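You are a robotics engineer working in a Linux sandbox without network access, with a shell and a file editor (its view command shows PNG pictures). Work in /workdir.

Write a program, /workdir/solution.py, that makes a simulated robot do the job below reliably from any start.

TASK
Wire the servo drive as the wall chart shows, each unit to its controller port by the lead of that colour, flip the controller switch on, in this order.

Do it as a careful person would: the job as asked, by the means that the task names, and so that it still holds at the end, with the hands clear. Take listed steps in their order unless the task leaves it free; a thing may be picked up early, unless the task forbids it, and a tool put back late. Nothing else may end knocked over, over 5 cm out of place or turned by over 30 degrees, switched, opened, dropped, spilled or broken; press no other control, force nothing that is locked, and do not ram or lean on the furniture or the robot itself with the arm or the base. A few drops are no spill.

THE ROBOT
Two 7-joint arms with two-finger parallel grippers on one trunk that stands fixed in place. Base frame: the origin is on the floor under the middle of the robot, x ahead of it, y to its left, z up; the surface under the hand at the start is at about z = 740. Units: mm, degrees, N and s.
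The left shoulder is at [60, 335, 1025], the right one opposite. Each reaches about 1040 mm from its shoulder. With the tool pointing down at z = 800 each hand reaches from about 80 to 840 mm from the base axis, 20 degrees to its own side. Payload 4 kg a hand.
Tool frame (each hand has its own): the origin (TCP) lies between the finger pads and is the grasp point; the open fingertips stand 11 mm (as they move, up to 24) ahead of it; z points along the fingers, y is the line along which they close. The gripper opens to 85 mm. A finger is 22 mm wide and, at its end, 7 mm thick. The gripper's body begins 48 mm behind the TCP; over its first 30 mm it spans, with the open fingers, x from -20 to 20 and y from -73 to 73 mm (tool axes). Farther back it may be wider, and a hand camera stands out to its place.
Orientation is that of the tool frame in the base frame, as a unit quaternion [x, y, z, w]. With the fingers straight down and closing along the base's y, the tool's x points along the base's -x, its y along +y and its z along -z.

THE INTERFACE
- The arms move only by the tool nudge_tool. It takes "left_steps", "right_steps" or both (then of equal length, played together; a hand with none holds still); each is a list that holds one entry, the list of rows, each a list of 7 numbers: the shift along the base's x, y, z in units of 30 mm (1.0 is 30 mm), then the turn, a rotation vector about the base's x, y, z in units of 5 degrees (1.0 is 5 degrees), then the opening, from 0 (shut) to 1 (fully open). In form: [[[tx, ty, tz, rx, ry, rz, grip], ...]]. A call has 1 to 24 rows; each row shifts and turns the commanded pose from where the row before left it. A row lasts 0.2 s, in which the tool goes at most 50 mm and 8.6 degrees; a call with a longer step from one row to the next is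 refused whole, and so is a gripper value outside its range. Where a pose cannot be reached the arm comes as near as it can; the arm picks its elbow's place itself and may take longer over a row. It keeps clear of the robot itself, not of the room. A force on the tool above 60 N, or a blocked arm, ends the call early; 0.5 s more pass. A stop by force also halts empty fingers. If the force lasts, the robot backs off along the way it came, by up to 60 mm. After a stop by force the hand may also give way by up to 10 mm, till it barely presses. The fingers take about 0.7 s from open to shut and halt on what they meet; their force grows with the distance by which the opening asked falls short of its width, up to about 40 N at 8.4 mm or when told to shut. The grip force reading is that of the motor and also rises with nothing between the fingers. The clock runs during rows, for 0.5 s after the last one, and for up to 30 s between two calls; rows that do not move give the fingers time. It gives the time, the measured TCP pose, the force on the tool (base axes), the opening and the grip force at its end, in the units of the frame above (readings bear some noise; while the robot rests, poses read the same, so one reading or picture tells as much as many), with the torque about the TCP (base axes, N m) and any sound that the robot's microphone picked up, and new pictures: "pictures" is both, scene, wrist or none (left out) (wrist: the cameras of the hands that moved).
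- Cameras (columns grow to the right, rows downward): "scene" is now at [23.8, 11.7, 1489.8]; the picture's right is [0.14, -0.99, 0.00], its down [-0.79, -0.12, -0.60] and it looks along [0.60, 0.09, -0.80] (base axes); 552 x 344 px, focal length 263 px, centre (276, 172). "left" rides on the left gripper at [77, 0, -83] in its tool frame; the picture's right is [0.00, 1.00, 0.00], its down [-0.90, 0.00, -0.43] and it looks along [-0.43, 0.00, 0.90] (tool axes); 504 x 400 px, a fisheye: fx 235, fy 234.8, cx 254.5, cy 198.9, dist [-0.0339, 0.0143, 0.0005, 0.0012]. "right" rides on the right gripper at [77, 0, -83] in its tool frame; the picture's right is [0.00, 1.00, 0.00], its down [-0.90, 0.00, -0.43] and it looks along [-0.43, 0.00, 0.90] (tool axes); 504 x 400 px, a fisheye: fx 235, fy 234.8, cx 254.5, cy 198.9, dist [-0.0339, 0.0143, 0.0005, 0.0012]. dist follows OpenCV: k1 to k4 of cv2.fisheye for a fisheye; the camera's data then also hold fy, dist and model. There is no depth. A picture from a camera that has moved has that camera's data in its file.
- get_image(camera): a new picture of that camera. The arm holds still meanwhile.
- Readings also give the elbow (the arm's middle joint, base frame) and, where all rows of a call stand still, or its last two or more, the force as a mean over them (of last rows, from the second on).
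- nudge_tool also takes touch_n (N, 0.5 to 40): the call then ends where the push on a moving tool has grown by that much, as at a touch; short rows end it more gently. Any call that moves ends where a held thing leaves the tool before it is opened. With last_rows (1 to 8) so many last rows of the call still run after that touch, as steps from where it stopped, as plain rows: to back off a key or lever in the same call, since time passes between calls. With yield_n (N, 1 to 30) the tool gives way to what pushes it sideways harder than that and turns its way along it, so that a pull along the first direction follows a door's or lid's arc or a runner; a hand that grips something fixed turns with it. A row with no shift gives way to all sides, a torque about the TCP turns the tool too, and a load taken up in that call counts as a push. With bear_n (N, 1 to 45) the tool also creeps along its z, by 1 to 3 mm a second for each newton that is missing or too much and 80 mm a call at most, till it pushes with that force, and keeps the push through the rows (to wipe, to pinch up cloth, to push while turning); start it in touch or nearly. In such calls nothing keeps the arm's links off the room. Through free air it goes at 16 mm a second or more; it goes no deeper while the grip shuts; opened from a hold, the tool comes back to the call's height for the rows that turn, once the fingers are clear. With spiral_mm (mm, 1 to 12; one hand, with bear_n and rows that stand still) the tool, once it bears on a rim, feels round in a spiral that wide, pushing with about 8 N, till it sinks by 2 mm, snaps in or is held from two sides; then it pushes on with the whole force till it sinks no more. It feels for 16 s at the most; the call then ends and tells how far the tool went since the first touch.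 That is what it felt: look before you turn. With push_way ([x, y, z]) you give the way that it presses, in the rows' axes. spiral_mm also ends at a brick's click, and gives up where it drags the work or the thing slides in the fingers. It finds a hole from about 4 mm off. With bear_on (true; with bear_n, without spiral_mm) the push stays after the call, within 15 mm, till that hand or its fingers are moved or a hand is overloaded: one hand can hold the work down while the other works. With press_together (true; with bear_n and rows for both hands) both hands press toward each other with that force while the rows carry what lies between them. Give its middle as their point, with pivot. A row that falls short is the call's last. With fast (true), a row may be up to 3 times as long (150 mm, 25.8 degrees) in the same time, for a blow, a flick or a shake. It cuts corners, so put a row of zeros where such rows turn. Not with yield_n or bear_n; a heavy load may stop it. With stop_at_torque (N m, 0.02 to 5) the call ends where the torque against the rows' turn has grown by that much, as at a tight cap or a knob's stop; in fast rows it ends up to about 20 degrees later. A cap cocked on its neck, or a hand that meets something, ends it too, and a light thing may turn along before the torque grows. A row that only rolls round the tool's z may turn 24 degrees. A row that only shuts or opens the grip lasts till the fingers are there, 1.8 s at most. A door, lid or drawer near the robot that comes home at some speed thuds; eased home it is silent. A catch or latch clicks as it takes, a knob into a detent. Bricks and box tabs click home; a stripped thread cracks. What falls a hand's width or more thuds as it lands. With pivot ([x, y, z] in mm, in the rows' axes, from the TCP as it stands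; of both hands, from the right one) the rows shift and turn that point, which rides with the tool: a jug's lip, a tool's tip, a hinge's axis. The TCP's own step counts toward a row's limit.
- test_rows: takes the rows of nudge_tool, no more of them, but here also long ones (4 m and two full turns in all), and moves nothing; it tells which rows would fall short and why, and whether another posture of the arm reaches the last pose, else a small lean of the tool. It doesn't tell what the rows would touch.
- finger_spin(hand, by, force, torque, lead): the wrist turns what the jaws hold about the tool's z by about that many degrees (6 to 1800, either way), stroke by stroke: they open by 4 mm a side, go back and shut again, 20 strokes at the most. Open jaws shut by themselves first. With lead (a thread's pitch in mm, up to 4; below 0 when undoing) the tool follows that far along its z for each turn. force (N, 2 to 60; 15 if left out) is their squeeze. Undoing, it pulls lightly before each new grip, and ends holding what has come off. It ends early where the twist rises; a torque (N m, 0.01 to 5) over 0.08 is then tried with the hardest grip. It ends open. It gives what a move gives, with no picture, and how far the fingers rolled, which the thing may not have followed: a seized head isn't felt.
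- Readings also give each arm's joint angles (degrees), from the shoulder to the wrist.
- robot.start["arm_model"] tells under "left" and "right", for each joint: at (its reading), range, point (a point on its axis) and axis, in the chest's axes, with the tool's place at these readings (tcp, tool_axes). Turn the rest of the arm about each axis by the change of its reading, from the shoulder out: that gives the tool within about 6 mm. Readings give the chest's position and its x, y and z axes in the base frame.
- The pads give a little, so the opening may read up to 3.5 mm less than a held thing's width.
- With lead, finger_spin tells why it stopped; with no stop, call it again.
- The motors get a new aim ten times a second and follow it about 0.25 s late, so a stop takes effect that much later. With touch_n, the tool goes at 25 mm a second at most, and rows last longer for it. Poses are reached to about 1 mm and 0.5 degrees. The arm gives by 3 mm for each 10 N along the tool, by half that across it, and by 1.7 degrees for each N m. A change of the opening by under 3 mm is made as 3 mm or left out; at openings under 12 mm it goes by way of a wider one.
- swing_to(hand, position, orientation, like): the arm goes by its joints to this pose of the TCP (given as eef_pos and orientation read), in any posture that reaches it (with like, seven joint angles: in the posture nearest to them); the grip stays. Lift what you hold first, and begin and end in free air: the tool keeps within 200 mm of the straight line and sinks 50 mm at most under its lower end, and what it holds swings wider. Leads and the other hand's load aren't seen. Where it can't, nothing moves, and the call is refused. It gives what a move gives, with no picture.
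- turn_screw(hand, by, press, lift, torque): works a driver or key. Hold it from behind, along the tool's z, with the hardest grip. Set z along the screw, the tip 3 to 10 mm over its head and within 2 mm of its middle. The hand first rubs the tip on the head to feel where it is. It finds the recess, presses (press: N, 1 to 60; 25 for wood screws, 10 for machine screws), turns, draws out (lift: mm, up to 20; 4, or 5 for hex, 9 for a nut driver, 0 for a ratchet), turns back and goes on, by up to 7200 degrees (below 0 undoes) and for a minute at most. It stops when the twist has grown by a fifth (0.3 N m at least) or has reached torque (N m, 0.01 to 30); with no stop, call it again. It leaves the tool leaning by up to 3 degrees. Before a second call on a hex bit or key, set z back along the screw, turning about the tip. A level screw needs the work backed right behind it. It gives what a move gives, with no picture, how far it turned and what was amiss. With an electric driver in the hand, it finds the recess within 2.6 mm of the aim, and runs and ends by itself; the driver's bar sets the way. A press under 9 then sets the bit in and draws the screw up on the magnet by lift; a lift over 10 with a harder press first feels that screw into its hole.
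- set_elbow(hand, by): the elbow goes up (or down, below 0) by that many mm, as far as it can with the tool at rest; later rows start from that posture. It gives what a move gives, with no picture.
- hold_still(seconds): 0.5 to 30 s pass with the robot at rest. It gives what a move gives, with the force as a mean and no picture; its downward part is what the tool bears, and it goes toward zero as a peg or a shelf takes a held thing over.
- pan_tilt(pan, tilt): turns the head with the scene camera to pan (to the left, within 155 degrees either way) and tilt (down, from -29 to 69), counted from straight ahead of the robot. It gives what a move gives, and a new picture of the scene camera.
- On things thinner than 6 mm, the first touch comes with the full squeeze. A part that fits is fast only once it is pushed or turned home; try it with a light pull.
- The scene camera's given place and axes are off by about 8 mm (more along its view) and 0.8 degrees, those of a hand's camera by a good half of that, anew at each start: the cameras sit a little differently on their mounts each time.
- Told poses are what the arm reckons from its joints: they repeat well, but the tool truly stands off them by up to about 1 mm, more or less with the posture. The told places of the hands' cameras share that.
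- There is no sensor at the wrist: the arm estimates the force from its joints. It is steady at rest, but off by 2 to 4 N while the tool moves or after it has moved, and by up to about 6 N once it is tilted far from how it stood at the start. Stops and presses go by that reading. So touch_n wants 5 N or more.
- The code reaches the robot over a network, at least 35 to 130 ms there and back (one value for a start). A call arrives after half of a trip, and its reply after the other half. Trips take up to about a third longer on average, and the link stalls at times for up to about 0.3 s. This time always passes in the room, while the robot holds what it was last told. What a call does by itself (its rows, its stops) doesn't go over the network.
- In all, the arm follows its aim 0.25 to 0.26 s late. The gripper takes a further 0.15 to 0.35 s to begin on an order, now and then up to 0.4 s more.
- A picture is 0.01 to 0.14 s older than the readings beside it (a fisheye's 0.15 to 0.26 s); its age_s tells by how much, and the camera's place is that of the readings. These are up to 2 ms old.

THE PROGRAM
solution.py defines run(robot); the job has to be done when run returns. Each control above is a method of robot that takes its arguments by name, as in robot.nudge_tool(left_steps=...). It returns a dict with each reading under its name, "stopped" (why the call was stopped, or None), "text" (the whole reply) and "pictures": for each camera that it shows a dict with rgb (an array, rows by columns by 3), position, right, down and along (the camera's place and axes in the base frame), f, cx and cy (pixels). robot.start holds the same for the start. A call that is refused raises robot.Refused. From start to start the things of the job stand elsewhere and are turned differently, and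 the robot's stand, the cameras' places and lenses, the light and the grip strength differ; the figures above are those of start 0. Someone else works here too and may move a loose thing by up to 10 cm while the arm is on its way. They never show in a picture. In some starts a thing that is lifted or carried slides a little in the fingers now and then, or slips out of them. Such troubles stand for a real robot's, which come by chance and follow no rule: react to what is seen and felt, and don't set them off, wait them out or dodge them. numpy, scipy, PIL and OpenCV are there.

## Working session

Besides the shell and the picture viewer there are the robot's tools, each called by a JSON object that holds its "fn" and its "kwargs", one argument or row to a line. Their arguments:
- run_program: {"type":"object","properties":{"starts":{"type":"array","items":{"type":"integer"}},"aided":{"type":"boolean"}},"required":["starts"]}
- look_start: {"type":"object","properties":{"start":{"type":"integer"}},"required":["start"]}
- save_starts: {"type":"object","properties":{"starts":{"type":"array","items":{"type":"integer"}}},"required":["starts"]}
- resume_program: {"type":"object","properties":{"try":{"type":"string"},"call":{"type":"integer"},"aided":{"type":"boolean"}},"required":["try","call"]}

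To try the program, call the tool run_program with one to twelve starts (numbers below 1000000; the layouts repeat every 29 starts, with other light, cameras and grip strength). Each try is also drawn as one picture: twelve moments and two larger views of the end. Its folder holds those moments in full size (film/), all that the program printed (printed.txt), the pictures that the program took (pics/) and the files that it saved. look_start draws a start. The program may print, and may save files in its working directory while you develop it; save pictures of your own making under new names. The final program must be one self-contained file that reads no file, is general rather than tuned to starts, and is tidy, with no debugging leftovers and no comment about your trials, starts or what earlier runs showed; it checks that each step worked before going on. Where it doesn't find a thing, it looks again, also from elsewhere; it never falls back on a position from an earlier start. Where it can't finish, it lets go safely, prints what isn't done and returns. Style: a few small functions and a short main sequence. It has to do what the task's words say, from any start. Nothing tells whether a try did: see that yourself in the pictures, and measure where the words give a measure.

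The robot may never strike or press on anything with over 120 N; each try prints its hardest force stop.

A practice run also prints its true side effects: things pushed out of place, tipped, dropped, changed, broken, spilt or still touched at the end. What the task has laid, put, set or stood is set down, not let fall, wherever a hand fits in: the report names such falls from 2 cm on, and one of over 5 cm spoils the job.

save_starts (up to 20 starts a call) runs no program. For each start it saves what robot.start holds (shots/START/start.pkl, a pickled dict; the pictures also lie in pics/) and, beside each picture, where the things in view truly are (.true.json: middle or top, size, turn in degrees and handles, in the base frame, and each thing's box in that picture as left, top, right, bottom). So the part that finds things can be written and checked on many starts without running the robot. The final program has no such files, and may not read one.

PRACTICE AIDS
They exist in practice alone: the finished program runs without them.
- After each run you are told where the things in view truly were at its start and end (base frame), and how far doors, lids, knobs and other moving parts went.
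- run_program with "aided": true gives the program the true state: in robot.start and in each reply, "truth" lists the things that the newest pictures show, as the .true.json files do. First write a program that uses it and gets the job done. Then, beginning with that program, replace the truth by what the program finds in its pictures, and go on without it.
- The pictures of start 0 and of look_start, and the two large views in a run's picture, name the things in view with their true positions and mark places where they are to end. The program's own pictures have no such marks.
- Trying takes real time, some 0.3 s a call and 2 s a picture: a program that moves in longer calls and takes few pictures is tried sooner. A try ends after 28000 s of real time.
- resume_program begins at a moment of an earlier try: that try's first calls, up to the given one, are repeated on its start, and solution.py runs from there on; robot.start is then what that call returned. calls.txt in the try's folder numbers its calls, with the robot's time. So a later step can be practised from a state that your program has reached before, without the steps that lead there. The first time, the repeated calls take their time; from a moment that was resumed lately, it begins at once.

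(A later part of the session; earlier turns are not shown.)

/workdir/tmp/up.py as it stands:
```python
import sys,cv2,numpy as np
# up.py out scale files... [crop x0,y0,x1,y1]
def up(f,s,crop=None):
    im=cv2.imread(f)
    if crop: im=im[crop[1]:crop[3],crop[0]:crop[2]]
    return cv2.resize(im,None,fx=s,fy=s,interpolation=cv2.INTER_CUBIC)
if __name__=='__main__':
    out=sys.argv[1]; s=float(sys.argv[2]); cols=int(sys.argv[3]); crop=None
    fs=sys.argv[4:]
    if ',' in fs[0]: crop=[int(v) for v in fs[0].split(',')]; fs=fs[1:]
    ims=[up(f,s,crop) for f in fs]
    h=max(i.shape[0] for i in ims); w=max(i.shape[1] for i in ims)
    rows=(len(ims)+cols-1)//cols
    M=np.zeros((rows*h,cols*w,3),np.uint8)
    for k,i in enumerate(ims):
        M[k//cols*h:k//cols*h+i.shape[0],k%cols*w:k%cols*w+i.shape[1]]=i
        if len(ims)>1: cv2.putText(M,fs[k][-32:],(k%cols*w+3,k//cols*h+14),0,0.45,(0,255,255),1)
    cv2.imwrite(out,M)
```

View /workdir/tmp/a.png

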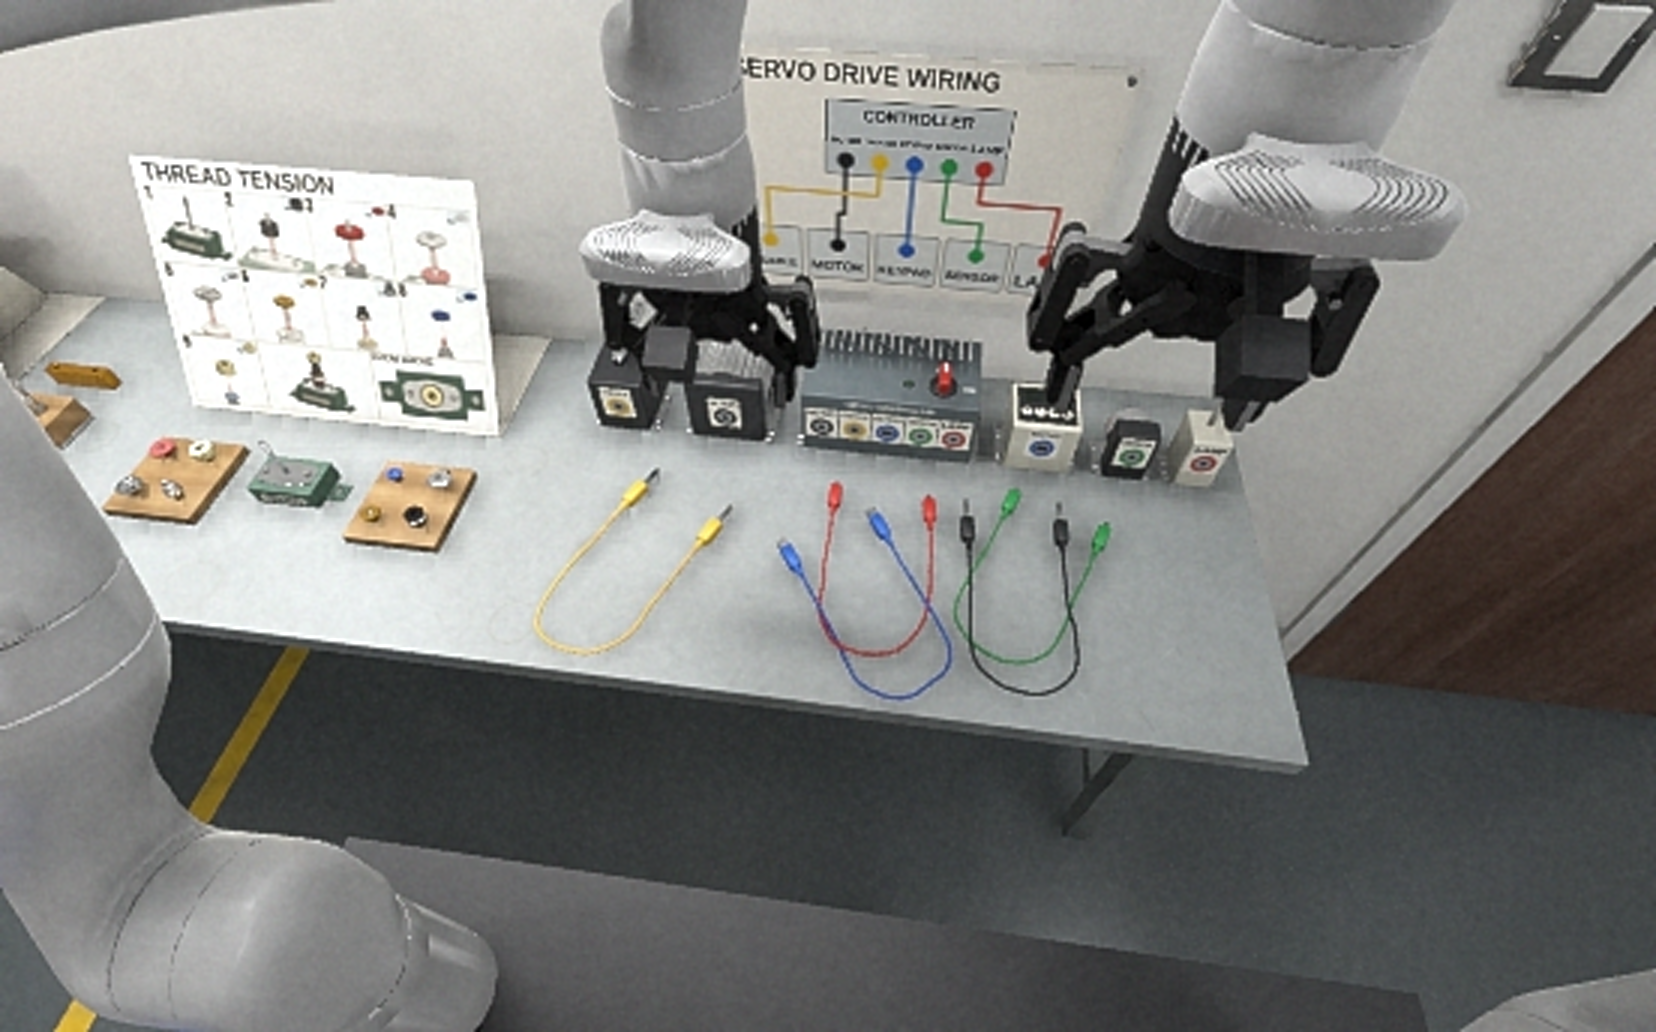

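View /workdir/tmp/b.png

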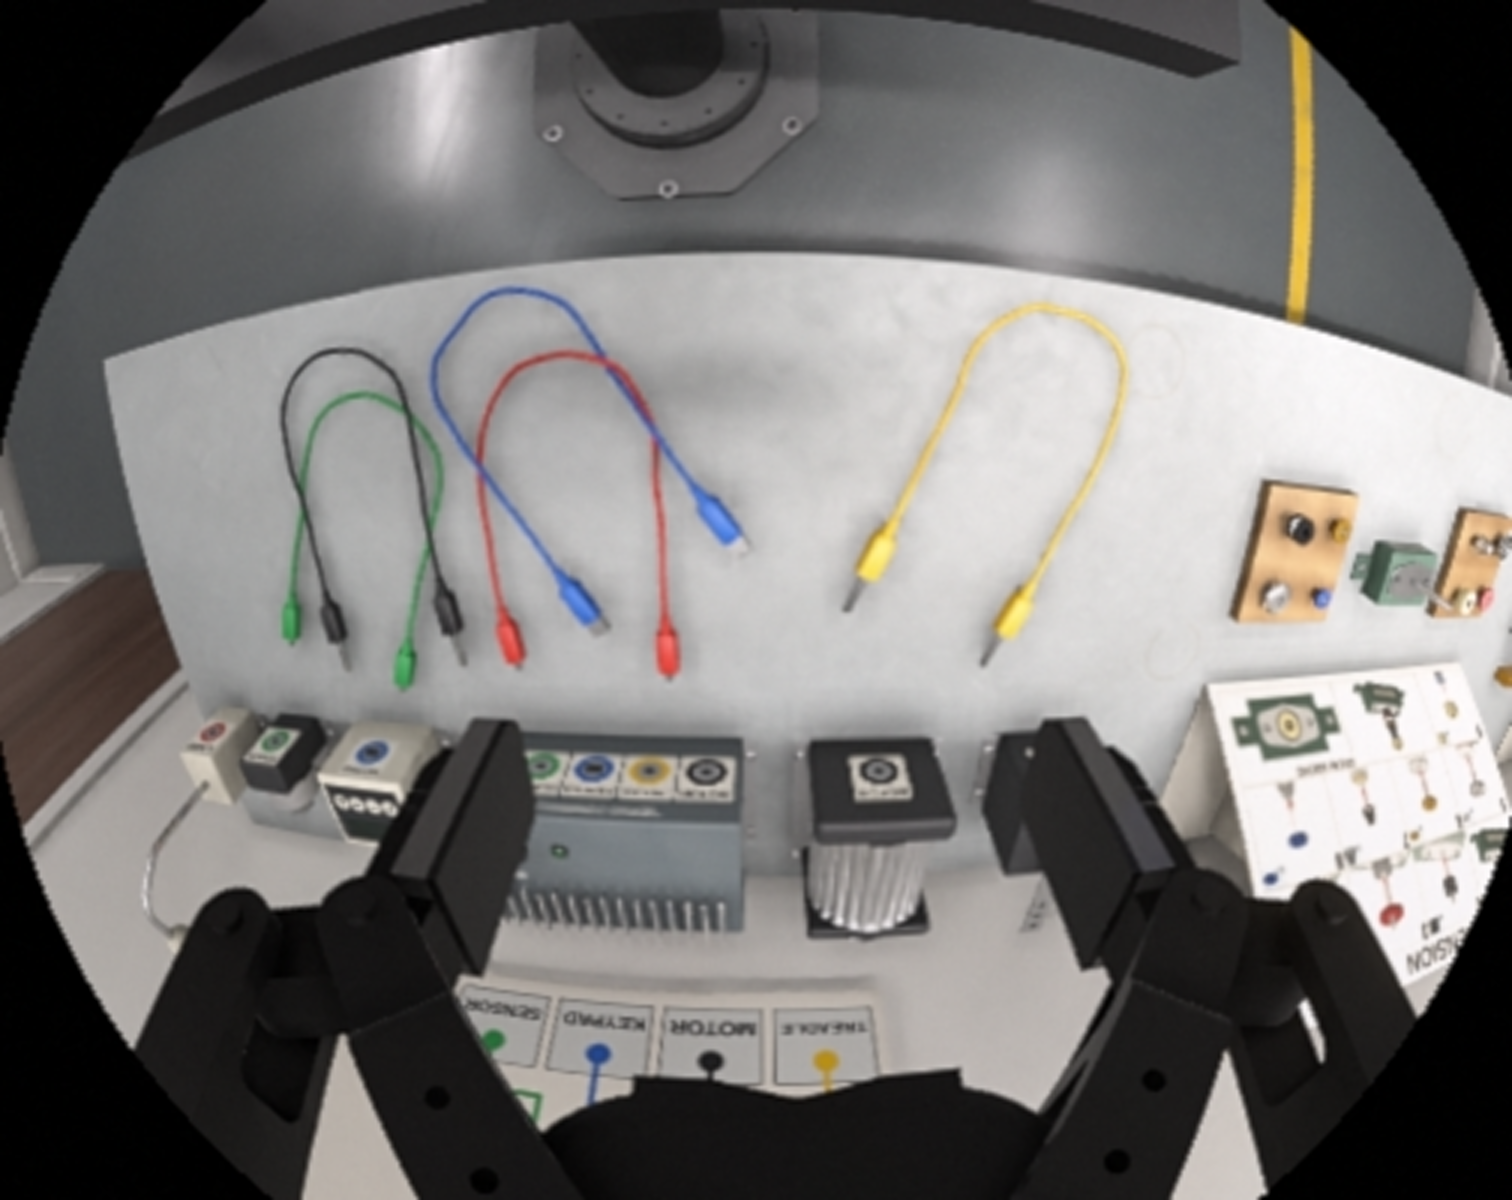

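View /workdir/tmp/c.png

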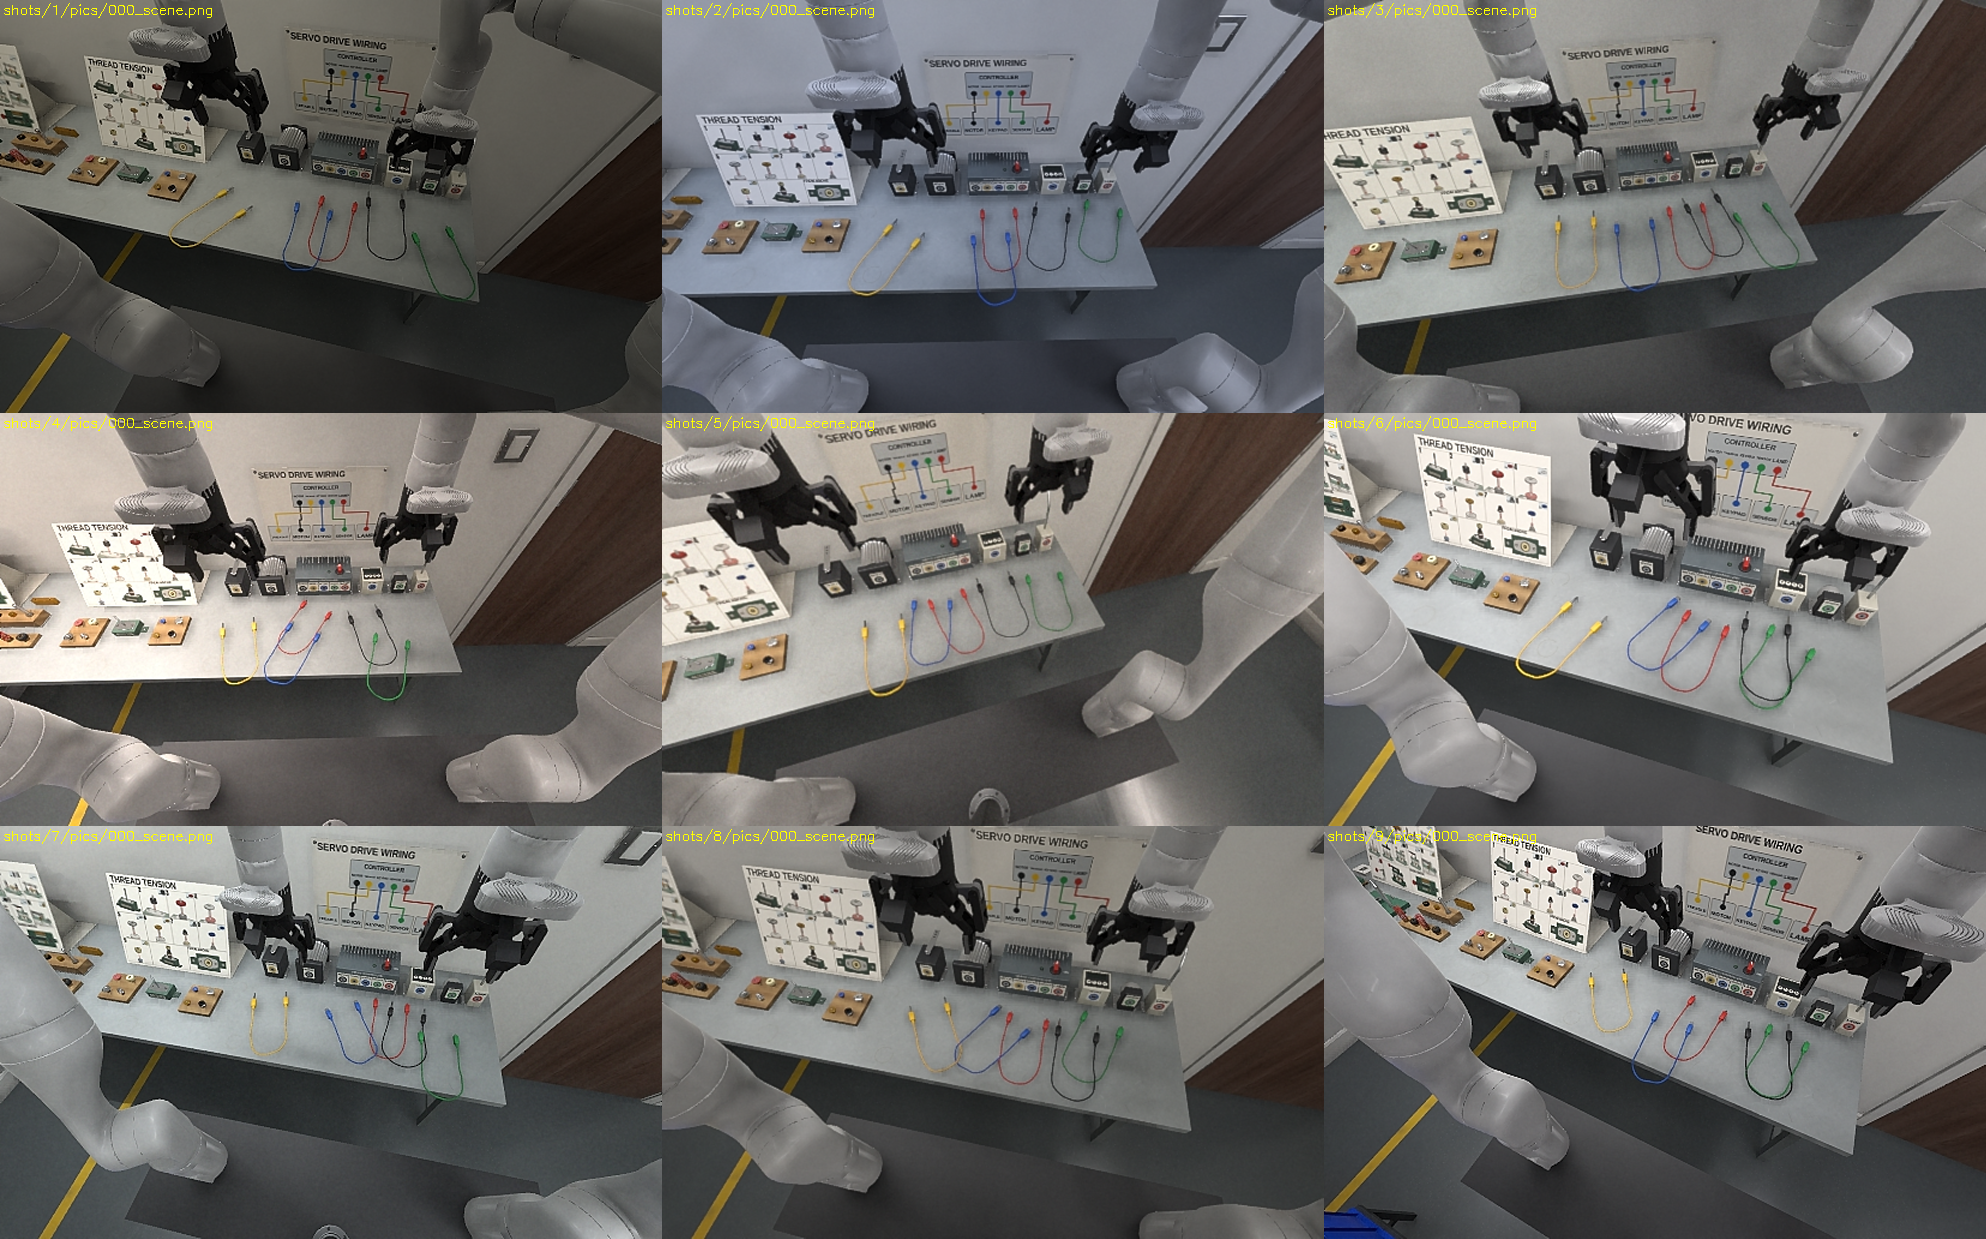

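```bash
cd /workdir; python3 tmp/up.py tmp/a.png 1.2 3 shots/{10,11,12,13,14,15,16,17,18}/pics/000_scene.png;python3 tmp/up.py tmp/b.png 1.2 3 shots/{19,20,21,22,23,24,25,26,27,28}/pics/000_scene.png; cat > tmp/stat.py <<'E'
import json,pickle,numpy as np
for s in range(29):
    th={}
    seen=set(); L=[]
    for c in ['scene','left','right']:
        for t in json.load(open(f'shots/{s}/pics/000_{c}.true.json'))['things']:
            k=(t['name'],tuple(t['centre']))
            if k not in seen: seen.add(k); L.append(t)
    d=pickle.load(open(f'shots/{s}/start.pkl','rb'))
    sw=[t for t in L if 'switch' in t['name']]
    print(s,'sw',sw[0]['pivot'] if sw else None, sw[0]['now'] if sw else None, 'L',d['left_eef_pos'],d['left_orientation'],'R',d['right_eef_pos'],d['chest position'],d['head pan, tilt'], d['pictures']['left']['f'],d['pictures']['scene']['f'])
    print('    ',' '.join(f"{t['name'][:3]}({t['centre'][0]:.0f},{t['centre'][1]:.0f},{t['centre'][2]:.0f};{t['yaw']+90:.0f};{t['size'][2]:.0f})" for t in L if 'plug' in t['name']))
    print('   ',set(t['name'] for t in L if 'plug' not in t['name'] and 'lead' not in t['name']))
E
python3 tmp/stat.py
```

```text
0 sw [715.0, -40.0, 838.0] 0.0 L [437.9, 140.4, 1083.4] [0.0, 1.0, 0.0, 0.0] R [353.8, -127.3, 1186.9] [-0.0, -0.2, 1024.7] [8.3, 52.8] 235.0 262.8
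     bla(588,-84,748;4;72) bla(597,-192,748;1;72) yel(587,309,748;-23;72) yel(544,207,748;-23;72) blu(513,112,748;35;55) blu(570,16,747;31;55) gre(625,-134,747;-21;52) gre(587,-238,747;-20;52) red(606,74,747;1;52) red(600,-40,747;6;52)
    {'controller switch'}
1 sw [715.0, 60.0, 838.0] 0.0 L [373.1, 268.7, 1194.2] [0.0, 1.0, 0.0, 0.0] R [454.1, -73.2, 1083.3] [0.0, -0.1, 1024.8] [12.5, 52.9] 235.0 243.0
     bla(613,15,748;8;72) bla(628,-94,748;8;72) yel(537,485,748;-34;72) yel(475,394,748;-34;72) blu(532,235,747;8;55) blu(525,125,747;-1;55) gre(500,-144,747;24;52) gre(544,-245,747;24;52) red(573,164,747;-1;52) red(571,54,747;-1;52)
    {'controller switch'}
2 sw [665.0, -90.0, 838.0] 0.0 L [349.9, 138.0, 1185.6] [0.0, 1.0, 0.0, 0.0] R [392.9, -238.9, 1120.0] [0.1, 0.0, 1024.9] [-0.3, 54.5] 235.0 226.1
     bla(566,-152,748;-15;72) bla(538,-258,748;-15;72) yel(503,325,748;-29;72) yel(450,229,748;-29;72) blu(450,55,747;6;55) blu(459,-54,748;2;55) gre(581,-330,747;-21;52) gre(543,-433,747;-21;52) red(547,27,747;2;52) red(551,-83,747;2;52)
    {'controller switch'}
3 sw [665.0, -140.0, 838.0] 0.0 L [441.6, 127.3, 1125.3] [0.0, 1.0, -0.001, 0.0] R [429.9, -333.2, 1108.1] [-0.1, -0.0, 1024.9] [-7.6, 54.5] 235.0 234.0
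     bla(536,-182,748;12;72) bla(561,-289,748;13;72) yel(526,229,748;1;72) yel(527,119,748;1;72) blu(483,48,747;1;55) blu(484,-62,747;1;55) gre(468,-332,747;13;52) gre(493,-439,747;13;52) red(521,-124,747;0;52) red(521,-234,747;0;52)
    {'controller switch'}
4 sw [715.0, -40.0, 838.0] 0.0 L [334.1, 173.9, 1197.8] [-0.002, 1.0, 0.001, -0.001] R [430.6, -161.5, 1144.8] [0.0, -0.1, 1024.8] [-0.9, 54.1] 235.0 208.8
     bla(566,-75,748;14;72) bla(592,-182,748;14;72) yel(521,382,748;12;72) yel(544,275,748;12;72) blu(532,147,748;-26;55) blu(485,47,747;-25;55) gre(476,-156,748;-15;52) gre(446,-262,747;-15;52) red(633,101,747;-31;52) red(577,7,747;-31;52)
    {'controller switch'}
5 sw [665.0, -90.0, 838.0] 0.0 L [350.4, 137.6, 1190.0] [-0.001, 1.0, 0.0, 0.0] R [393.7, -239.0, 1135.7] [-0.0, -0.0, 1024.8] [-16.2, 60.4] 235.0 229.5
     bla(544,-135,748;1;72) bla(546,-246,748;1;72) yel(482,238,748;-2;72) yel(478,128,748;-2;72) blu(532,83,747;-13;55) blu(500,-27,747;-11;55) gre(524,-300,747;-9;52) gre(506,-408,747;-9;52) red(517,30,747;8;52) red(530,-79,747;7;52)
    {'controller switch'}
6 sw [665.0, -40.0, 838.0] 0.0 L [358.0, 115.4, 1193.9] [0.0, 1.0, -0.001, 0.001] R [436.6, -144.0, 1083.2] [0.2, 0.1, 1024.9] [15.9, 56.0] 235.0 276.8
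     bla(561,-76,748;0;72) bla(574,-185,748;2;72) yel(481,398,748;-21;72) yel(442,295,748;-21;72) blu(568,126,747;-28;55) blu(516,28,747;-25;55) gre(551,-142,747;-15;52) gre(506,-243,747;-22;52) red(535,79,747;-15;52) red(514,-29,747;-11;52)
    {'controller switch'}
7 sw [715.0, -40.0, 838.0] 0.0 L [416.2, 196.2, 1107.4] [0.0, 1.0, 0.0, 0.001] R [355.6, -122.2, 1183.6] [-0.0, 0.1, 1024.7] [11.6, 56.9] 235.0 228.0
     bla(613,-79,748;-5;72) bla(603,-189,748;-5;72) yel(559,388,748;15;72) yel(587,282,748;15;72) blu(553,123,747;33;55) blu(605,33,747;26;55) gre(522,-180,747;4;52) gre(530,-290,747;4;52) red(629,-25,747;3;52) red(627,-133,747;-1;52)
    {'controller switch'}
8 sw [665.0, -40.0, 838.0] 0.0 L [340.9, 158.3, 1189.6] [0.001, 1.0, 0.002, 0.0] R [440.2, -134.7, 1110.4] [-0.1, 0.1, 1024.8] [11.5, 57.5] 235.0 248.4
     bla(526,-77,748;-2;72) bla(523,-187,748;-5;72) yel(488,365,748;30;72) yel(542,269,748;29;72) blu(552,119,747;-30;55) blu(490,17,747;-31;55) gre(583,-148,747;-18;52) gre(546,-252,747;-16;52) red(536,71,747;-5;52) red(530,-39,747;-3;52)
    {'controller switch'}
9 sw [715.0, 60.0, 838.0] 0.0 L [391.2, 242.9, 1145.7] [0.002, 1.0, 0.0, 0.003] R [366.8, -82.0, 1164.6] [0.0, -0.1, 1025.0] [24.9, 57.1] 235.0 250.8
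     bla(574,-2,748;12;72) bla(618,-112,748;12;72) yel(546,520,748;35;72) yel(610,431,748;35;72) blu(504,266,747;3;55) blu(506,156,747;3;55) gre(605,-56,747;-4;52) gre(590,-164,747;-7;52) red(608,191,747;-7;52) red(593,82,747;-7;52)
    {'controller switch'}
10 sw [665.0, -40.0, 838.0] 0.0 L [429.0, 165.7, 1146.9] [-0.001, 1.0, 0.0, 0.0] R [349.8, -138.1, 1206.9] [-0.0, 0.1, 1024.7] [2.4, 58.4] 235.0 286.1
     bla(493,6,748;22;72) bla(535,-95,748;22;72) yel(566,347,748;6;72) yel(577,237,748;6;72) blu(479,112,748;-41;55) blu(410,26,747;-39;55) gre(440,-166,747;27;52) gre(490,-264,747;27;52) red(544,170,747;2;52) red(548,60,747;2;52)
    {'controller switch'}
11 sw [715.0, 10.0, 838.0] 0.0 L [406.1, 215.7, 1166.7] [-0.001, 1.0, 0.0, 0.0] R [352.7, -129.6, 1179.6] [-0.1, -0.1, 1024.7] [27.3, 61.6] 235.0 237.9
     bla(577,-31,748;-2;72) bla(582,-141,748;1;72) yel(628,501,748;-2;72) yel(625,391,748;-2;72) blu(497,186,747;19;55) blu(530,81,747;17;55) gre(547,-89,747;-17;52) gre(516,-195,747;-16;52) red(610,126,747;-7;52) red(597,17,747;-7;52)
    {'controller switch'}
12 sw [715.0, 10.0, 838.0] 0.0 L [419.8, 187.8, 1130.2] [-0.001, 1.0, 0.0, 0.0] R [431.0, -161.7, 1150.9] [0.1, 0.3, 1024.8] [4.7, 52.8] 235.0 233.2
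     bla(597,-39,748;-10;72) bla(578,-147,748;-10;72) yel(608,486,748;-14;72) yel(581,379,748;-14;72) blu(571,289,747;-25;55) blu(524,189,747;-25;55) gre(499,-191,747;4;52) gre(506,-301,747;4;52) red(641,205,747;-3;52) red(634,95,747;-3;52)
    {'controller switch'}
13 sw [665.0, -90.0, 838.0] 0.0 L [434.4, 150.0, 1128.9] [0.0, 1.0, 0.0, 0.0] R [407.5, -213.5, 1135.4] [0.2, 0.0, 1024.8] [-3.8, 54.4] 235.0 268.7
     bla(573,-146,748;-2;72) bla(570,-256,748;-10;72) yel(526,344,748;-7;72) yel(512,235,748;-7;72) blu(535,187,747;-17;55) blu(503,82,747;-16;55) gre(589,-183,747;-7;52) gre(539,-288,747;-16;52) red(574,111,747;-5;52) red(565,2,747;-5;52)
    {'controller switch'}
14 sw [715.0, -90.0, 838.0] 0.0 L [348.8, 139.6, 1191.5] [0.001, 1.0, 0.002, 0.001] R [338.4, -163.7, 1169.6] [0.1, 0.1, 1024.8] [-1.9, 53.9] 235.0 237.9
     bla(568,-141,748;9;72) bla(581,-251,748;5;72) yel(596,372,748;-25;72) yel(549,272,748;-25;72) blu(548,176,747;1;55) blu(550,66,747;1;55) gre(600,-323,747;-21;52) gre(558,-425,747;-21;52) red(635,13,747;-13;52) red(611,-95,747;-13;52)
    {'controller switch'}
15 sw [715.0, 60.0, 838.0] 0.0 L [390.0, 244.1, 1128.9] [-0.001, 1.0, 0.0, 0.0] R [357.0, -116.5, 1194.4] [0.1, -0.0, 1024.8] [10.4, 52.4] 235.0 242.3
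     bla(544,127,748;-8;72) bla(529,18,748;-8;72) yel(632,541,748;-14;72) yel(606,434,748;-14;72) blu(547,339,747;17;55) blu(579,234,747;17;55) gre(585,-150,747;25;52) gre(633,-249,747;25;52) red(633,164,747;-8;52) red(618,55,747;-8;52)
    {'controller switch'}
16 sw [715.0, -140.0, 838.0] 0.0 L [442.7, 123.1, 1083.3] [-0.001, 1.0, -0.001, 0.0] R [400.1, -226.3, 1103.9] [-0.0, -0.0, 1024.7] [2.9, 55.2] 235.0 217.6
     bla(581,-193,748;22;72) bla(623,-294,748;22;72) yel(604,296,748;-31;72) yel(548,201,748;-31;72) blu(591,138,747;11;55) blu(593,26,747;12;55) gre(449,-246,747;34;52) gre(510,-338,747;34;52) red(607,-19,747;-11;52) red(606,-123,747;-11;52)
    {'controller switch'}
17 sw [665.0, -40.0, 838.0] 0.0 L [358.0, 115.5, 1183.5] [0.0, 1.0, 0.0, 0.0] R [351.3, -134.7, 1200.3] [-0.1, 0.1, 1024.9] [11.8, 56.9] 235.0 269.7
     bla(546,-78,748;-4;72) bla(546,-189,748;-1;72) yel(569,435,748;-11;72) yel(548,327,748;-11;72) blu(473,234,747;37;55) blu(539,146,747;35;55) gre(402,-150,748;10;52) gre(420,-258,747;9;52) red(537,-30,747;-33;52) red(475,-125,747;-29;52)
    {'controller switch'}
18 sw [615.0, 10.0, 838.0] 0.0 L [377.1, 262.8, 1140.8] [0.0, 1.0, 0.0, 0.0] R [449.5, -96.3, 1083.5] [-0.0, 0.0, 1024.7] [5.1, 56.7] 235.0 216.8
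     bla(493,-49,748;2;72) bla(487,-156,748;4;72) yel(443,442,748;36;72) yel(507,353,748;36;72) blu(438,298,747;6;55) blu(449,189,747;6;55) gre(463,-225,747;3;52) gre(469,-335,747;3;52) red(466,1,747;19;52) red(499,-105,747;14;52)
    {'controller switch'}
19 sw [715.0, -40.0, 838.0] 0.0 L [351.6, 134.6, 1162.9] [-0.001, 1.0, 0.0, 0.0] R [343.5, -153.5, 1179.4] [-0.1, 0.1, 1024.9] [-0.8, 52.0] 235.0 280.4
     bla(594,-75,748;-28;72) bla(541,-170,748;-31;72) yel(593,304,748;12;72) yel(616,197,748;12;72) blu(521,132,747;6;55) blu(534,26,747;-1;55) gre(547,-257,747;-11;52) gre(526,-365,747;-11;52) red(634,-18,747;-8;52) red(631,-130,747;-3;52)
    {'controller switch'}
20 sw [665.0, 10.0, 838.0] 0.0 L [413.6, 200.5, 1166.7] [0.0, 1.0, 0.0, 0.0] R [351.5, -133.2, 1157.5] [0.1, -0.0, 1024.9] [7.4, 55.7] 235.0 207.2
     bla(518,-51,748;-5;72) bla(511,-161,748;-4;72) yel(459,338,748;-8;72) yel(444,229,748;-8;72) blu(567,192,747;-15;55) blu(538,86,747;-15;55) gre(477,-112,747;-20;52) gre(433,-211,747;-25;52) red(550,127,747;-4;52) red(543,17,747;-4;52)
    {'controller switch'}
21 sw [715.0, -40.0, 838.0] 0.0 L [429.9, 161.8, 1083.4] [0.0, 1.0, 0.0, 0.0] R [351.9, -131.7, 1151.9] [0.2, 0.1, 1024.7] [3.7, 52.4] 235.0 231.8
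     bla(592,-80,748;13;72) bla(617,-187,748;13;72) yel(593,431,748;11;72) yel(614,322,748;11;72) blu(552,210,747;-20;55) blu(515,106,747;-19;55) gre(546,-241,748;-9;52) gre(522,-348,747;-14;52) red(625,75,747;-34;52) red(564,-17,747;-34;52)
    {'controller switch'}
22 sw [715.0, -90.0, 838.0] 0.0 L [360.8, 107.5, 1183.7] [-0.001, 1.0, 0.0, 0.0] R [337.6, -166.4, 1182.8] [0.2, 0.1, 1024.7] [0.4, 56.7] 235.0 253.7
     bla(560,-152,748;9;72) bla(577,-260,748;9;72) yel(610,293,748;5;72) yel(620,183,748;5;72) blu(481,105,747;-2;55) blu(476,-5,748;-2;55) gre(564,-308,747;11;52) gre(586,-416,747;11;52) red(614,70,747;3;52) red(620,-40,747;3;52)
    {'controller switch'}
23 sw [715.0, 60.0, 838.0] 0.0 L [381.7, 256.5, 1186.8] [-0.001, 1.0, 0.0, 0.0] R [360.0, -109.3, 1142.6] [0.0, 0.0, 1024.8] [26.1, 58.8] 235.0 282.7
     bla(571,21,748;-4;72) bla(560,-88,748;-6;72) yel(511,502,748;6;72) yel(523,393,748;6;72) blu(570,318,747;36;55) blu(634,229,747;36;55) gre(470,-35,747;6;52) gre(487,-146,747;10;52) red(581,75,747;6;52) red(622,-37,747;8;52)
    {'controller switch'}
24 sw [615.0, 60.0, 838.0] 0.0 L [392.8, 240.5, 1176.3] [-0.001, 1.0, 0.0, -0.001] R [363.5, -96.4, 1158.0] [-0.1, 0.1, 1024.8] [14.9, 59.0] 235.0 225.4
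     bla(518,-2,748;-1;72) bla(514,-112,748;-8;72) yel(484,512,748;-17;72) yel(452,407,748;-17;72) blu(363,204,747;17;55) blu(392,97,747;19;55) gre(458,-163,747;-15;52) gre(430,-255,747;-21;52) red(487,160,747;4;52) red(495,50,747;4;52)
    {'controller switch'}
25 sw [615.0, -140.0, 838.0] 0.0 L [446.0, 110.9, 1130.3] [0.0, 1.0, 0.0, 0.0] R [442.8, -314.9, 1119.8] [-0.1, 0.1, 1024.7] [-26.1, 58.4] 235.0 266.7
     bla(520,-195,748;-5;72) bla(509,-308,748;-11;72) yel(461,183,748;10;72) yel(528,77,748;11;72) blu(515,129,747;-7;55) blu(496,20,747;-8;55) gre(415,-326,747;-27;52) gre(361,-421,747;-33;52) red(493,-143,747;6;52) red(513,-256,747;14;52)
    {'controller switch'}
26 sw [665.0, -40.0, 838.0] 0.0 L [404.3, 219.3, 1159.3] [0.0, 1.0, 0.0, 0.0] R [338.2, -163.7, 1188.6] [0.1, 0.1, 1024.7] [3.4, 54.3] 235.0 255.4
     bla(517,-78,748;-12;72) bla(488,-191,748;-9;72) yel(571,416,748;-6;72) yel(560,306,748;-6;72) blu(517,227,747;-19;55) blu(482,123,747;-19;55) gre(582,-126,747;-2;52) gre(579,-236,747;-2;52) red(524,75,747;15;52) red(551,-32,747;15;52)
    {'controller switch'}
27 sw [615.0, 10.0, 838.0] 0.0 L [323.2, 192.4, 1211.7] [0.0, 1.0, 0.0, 0.0] R [360.1, -109.1, 1166.2] [0.2, 0.1, 1024.9] [10.0, 57.9] 235.0 245.9
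     bla(486,-62,748;16;72) bla(517,-167,748;16;72) yel(414,423,748;21;72) yel(453,320,748;21;72) blu(446,198,747;-3;55) blu(441,88,747;-3;55) gre(484,-227,747;23;52) gre(527,-328,747;23;52) red(517,168,747;6;52) red(529,59,747;6;52)
    {'controller switch'}
28 sw [715.0, -90.0, 838.0] 0.0 L [434.2, 150.7, 1084.1] [0.0, 1.0, 0.001, 0.001] R [341.2, -158.1, 1198.6] [0.0, -0.0, 1024.8] [2.3, 52.5] 235.0 282.9
     bla(626,-118,748;1;72) bla(628,-228,748;0;72) yel(550,329,748;5;72) yel(557,217,748;8;72) blu(543,151,747;-25;55) blu(492,56,748;-30;55) gre(631,-308,747;-28;52) gre(580,-405,747;-28;52) red(618,33,747;-32;52) red(559,-60,747;-32;52)
    {'controller switch'}
```

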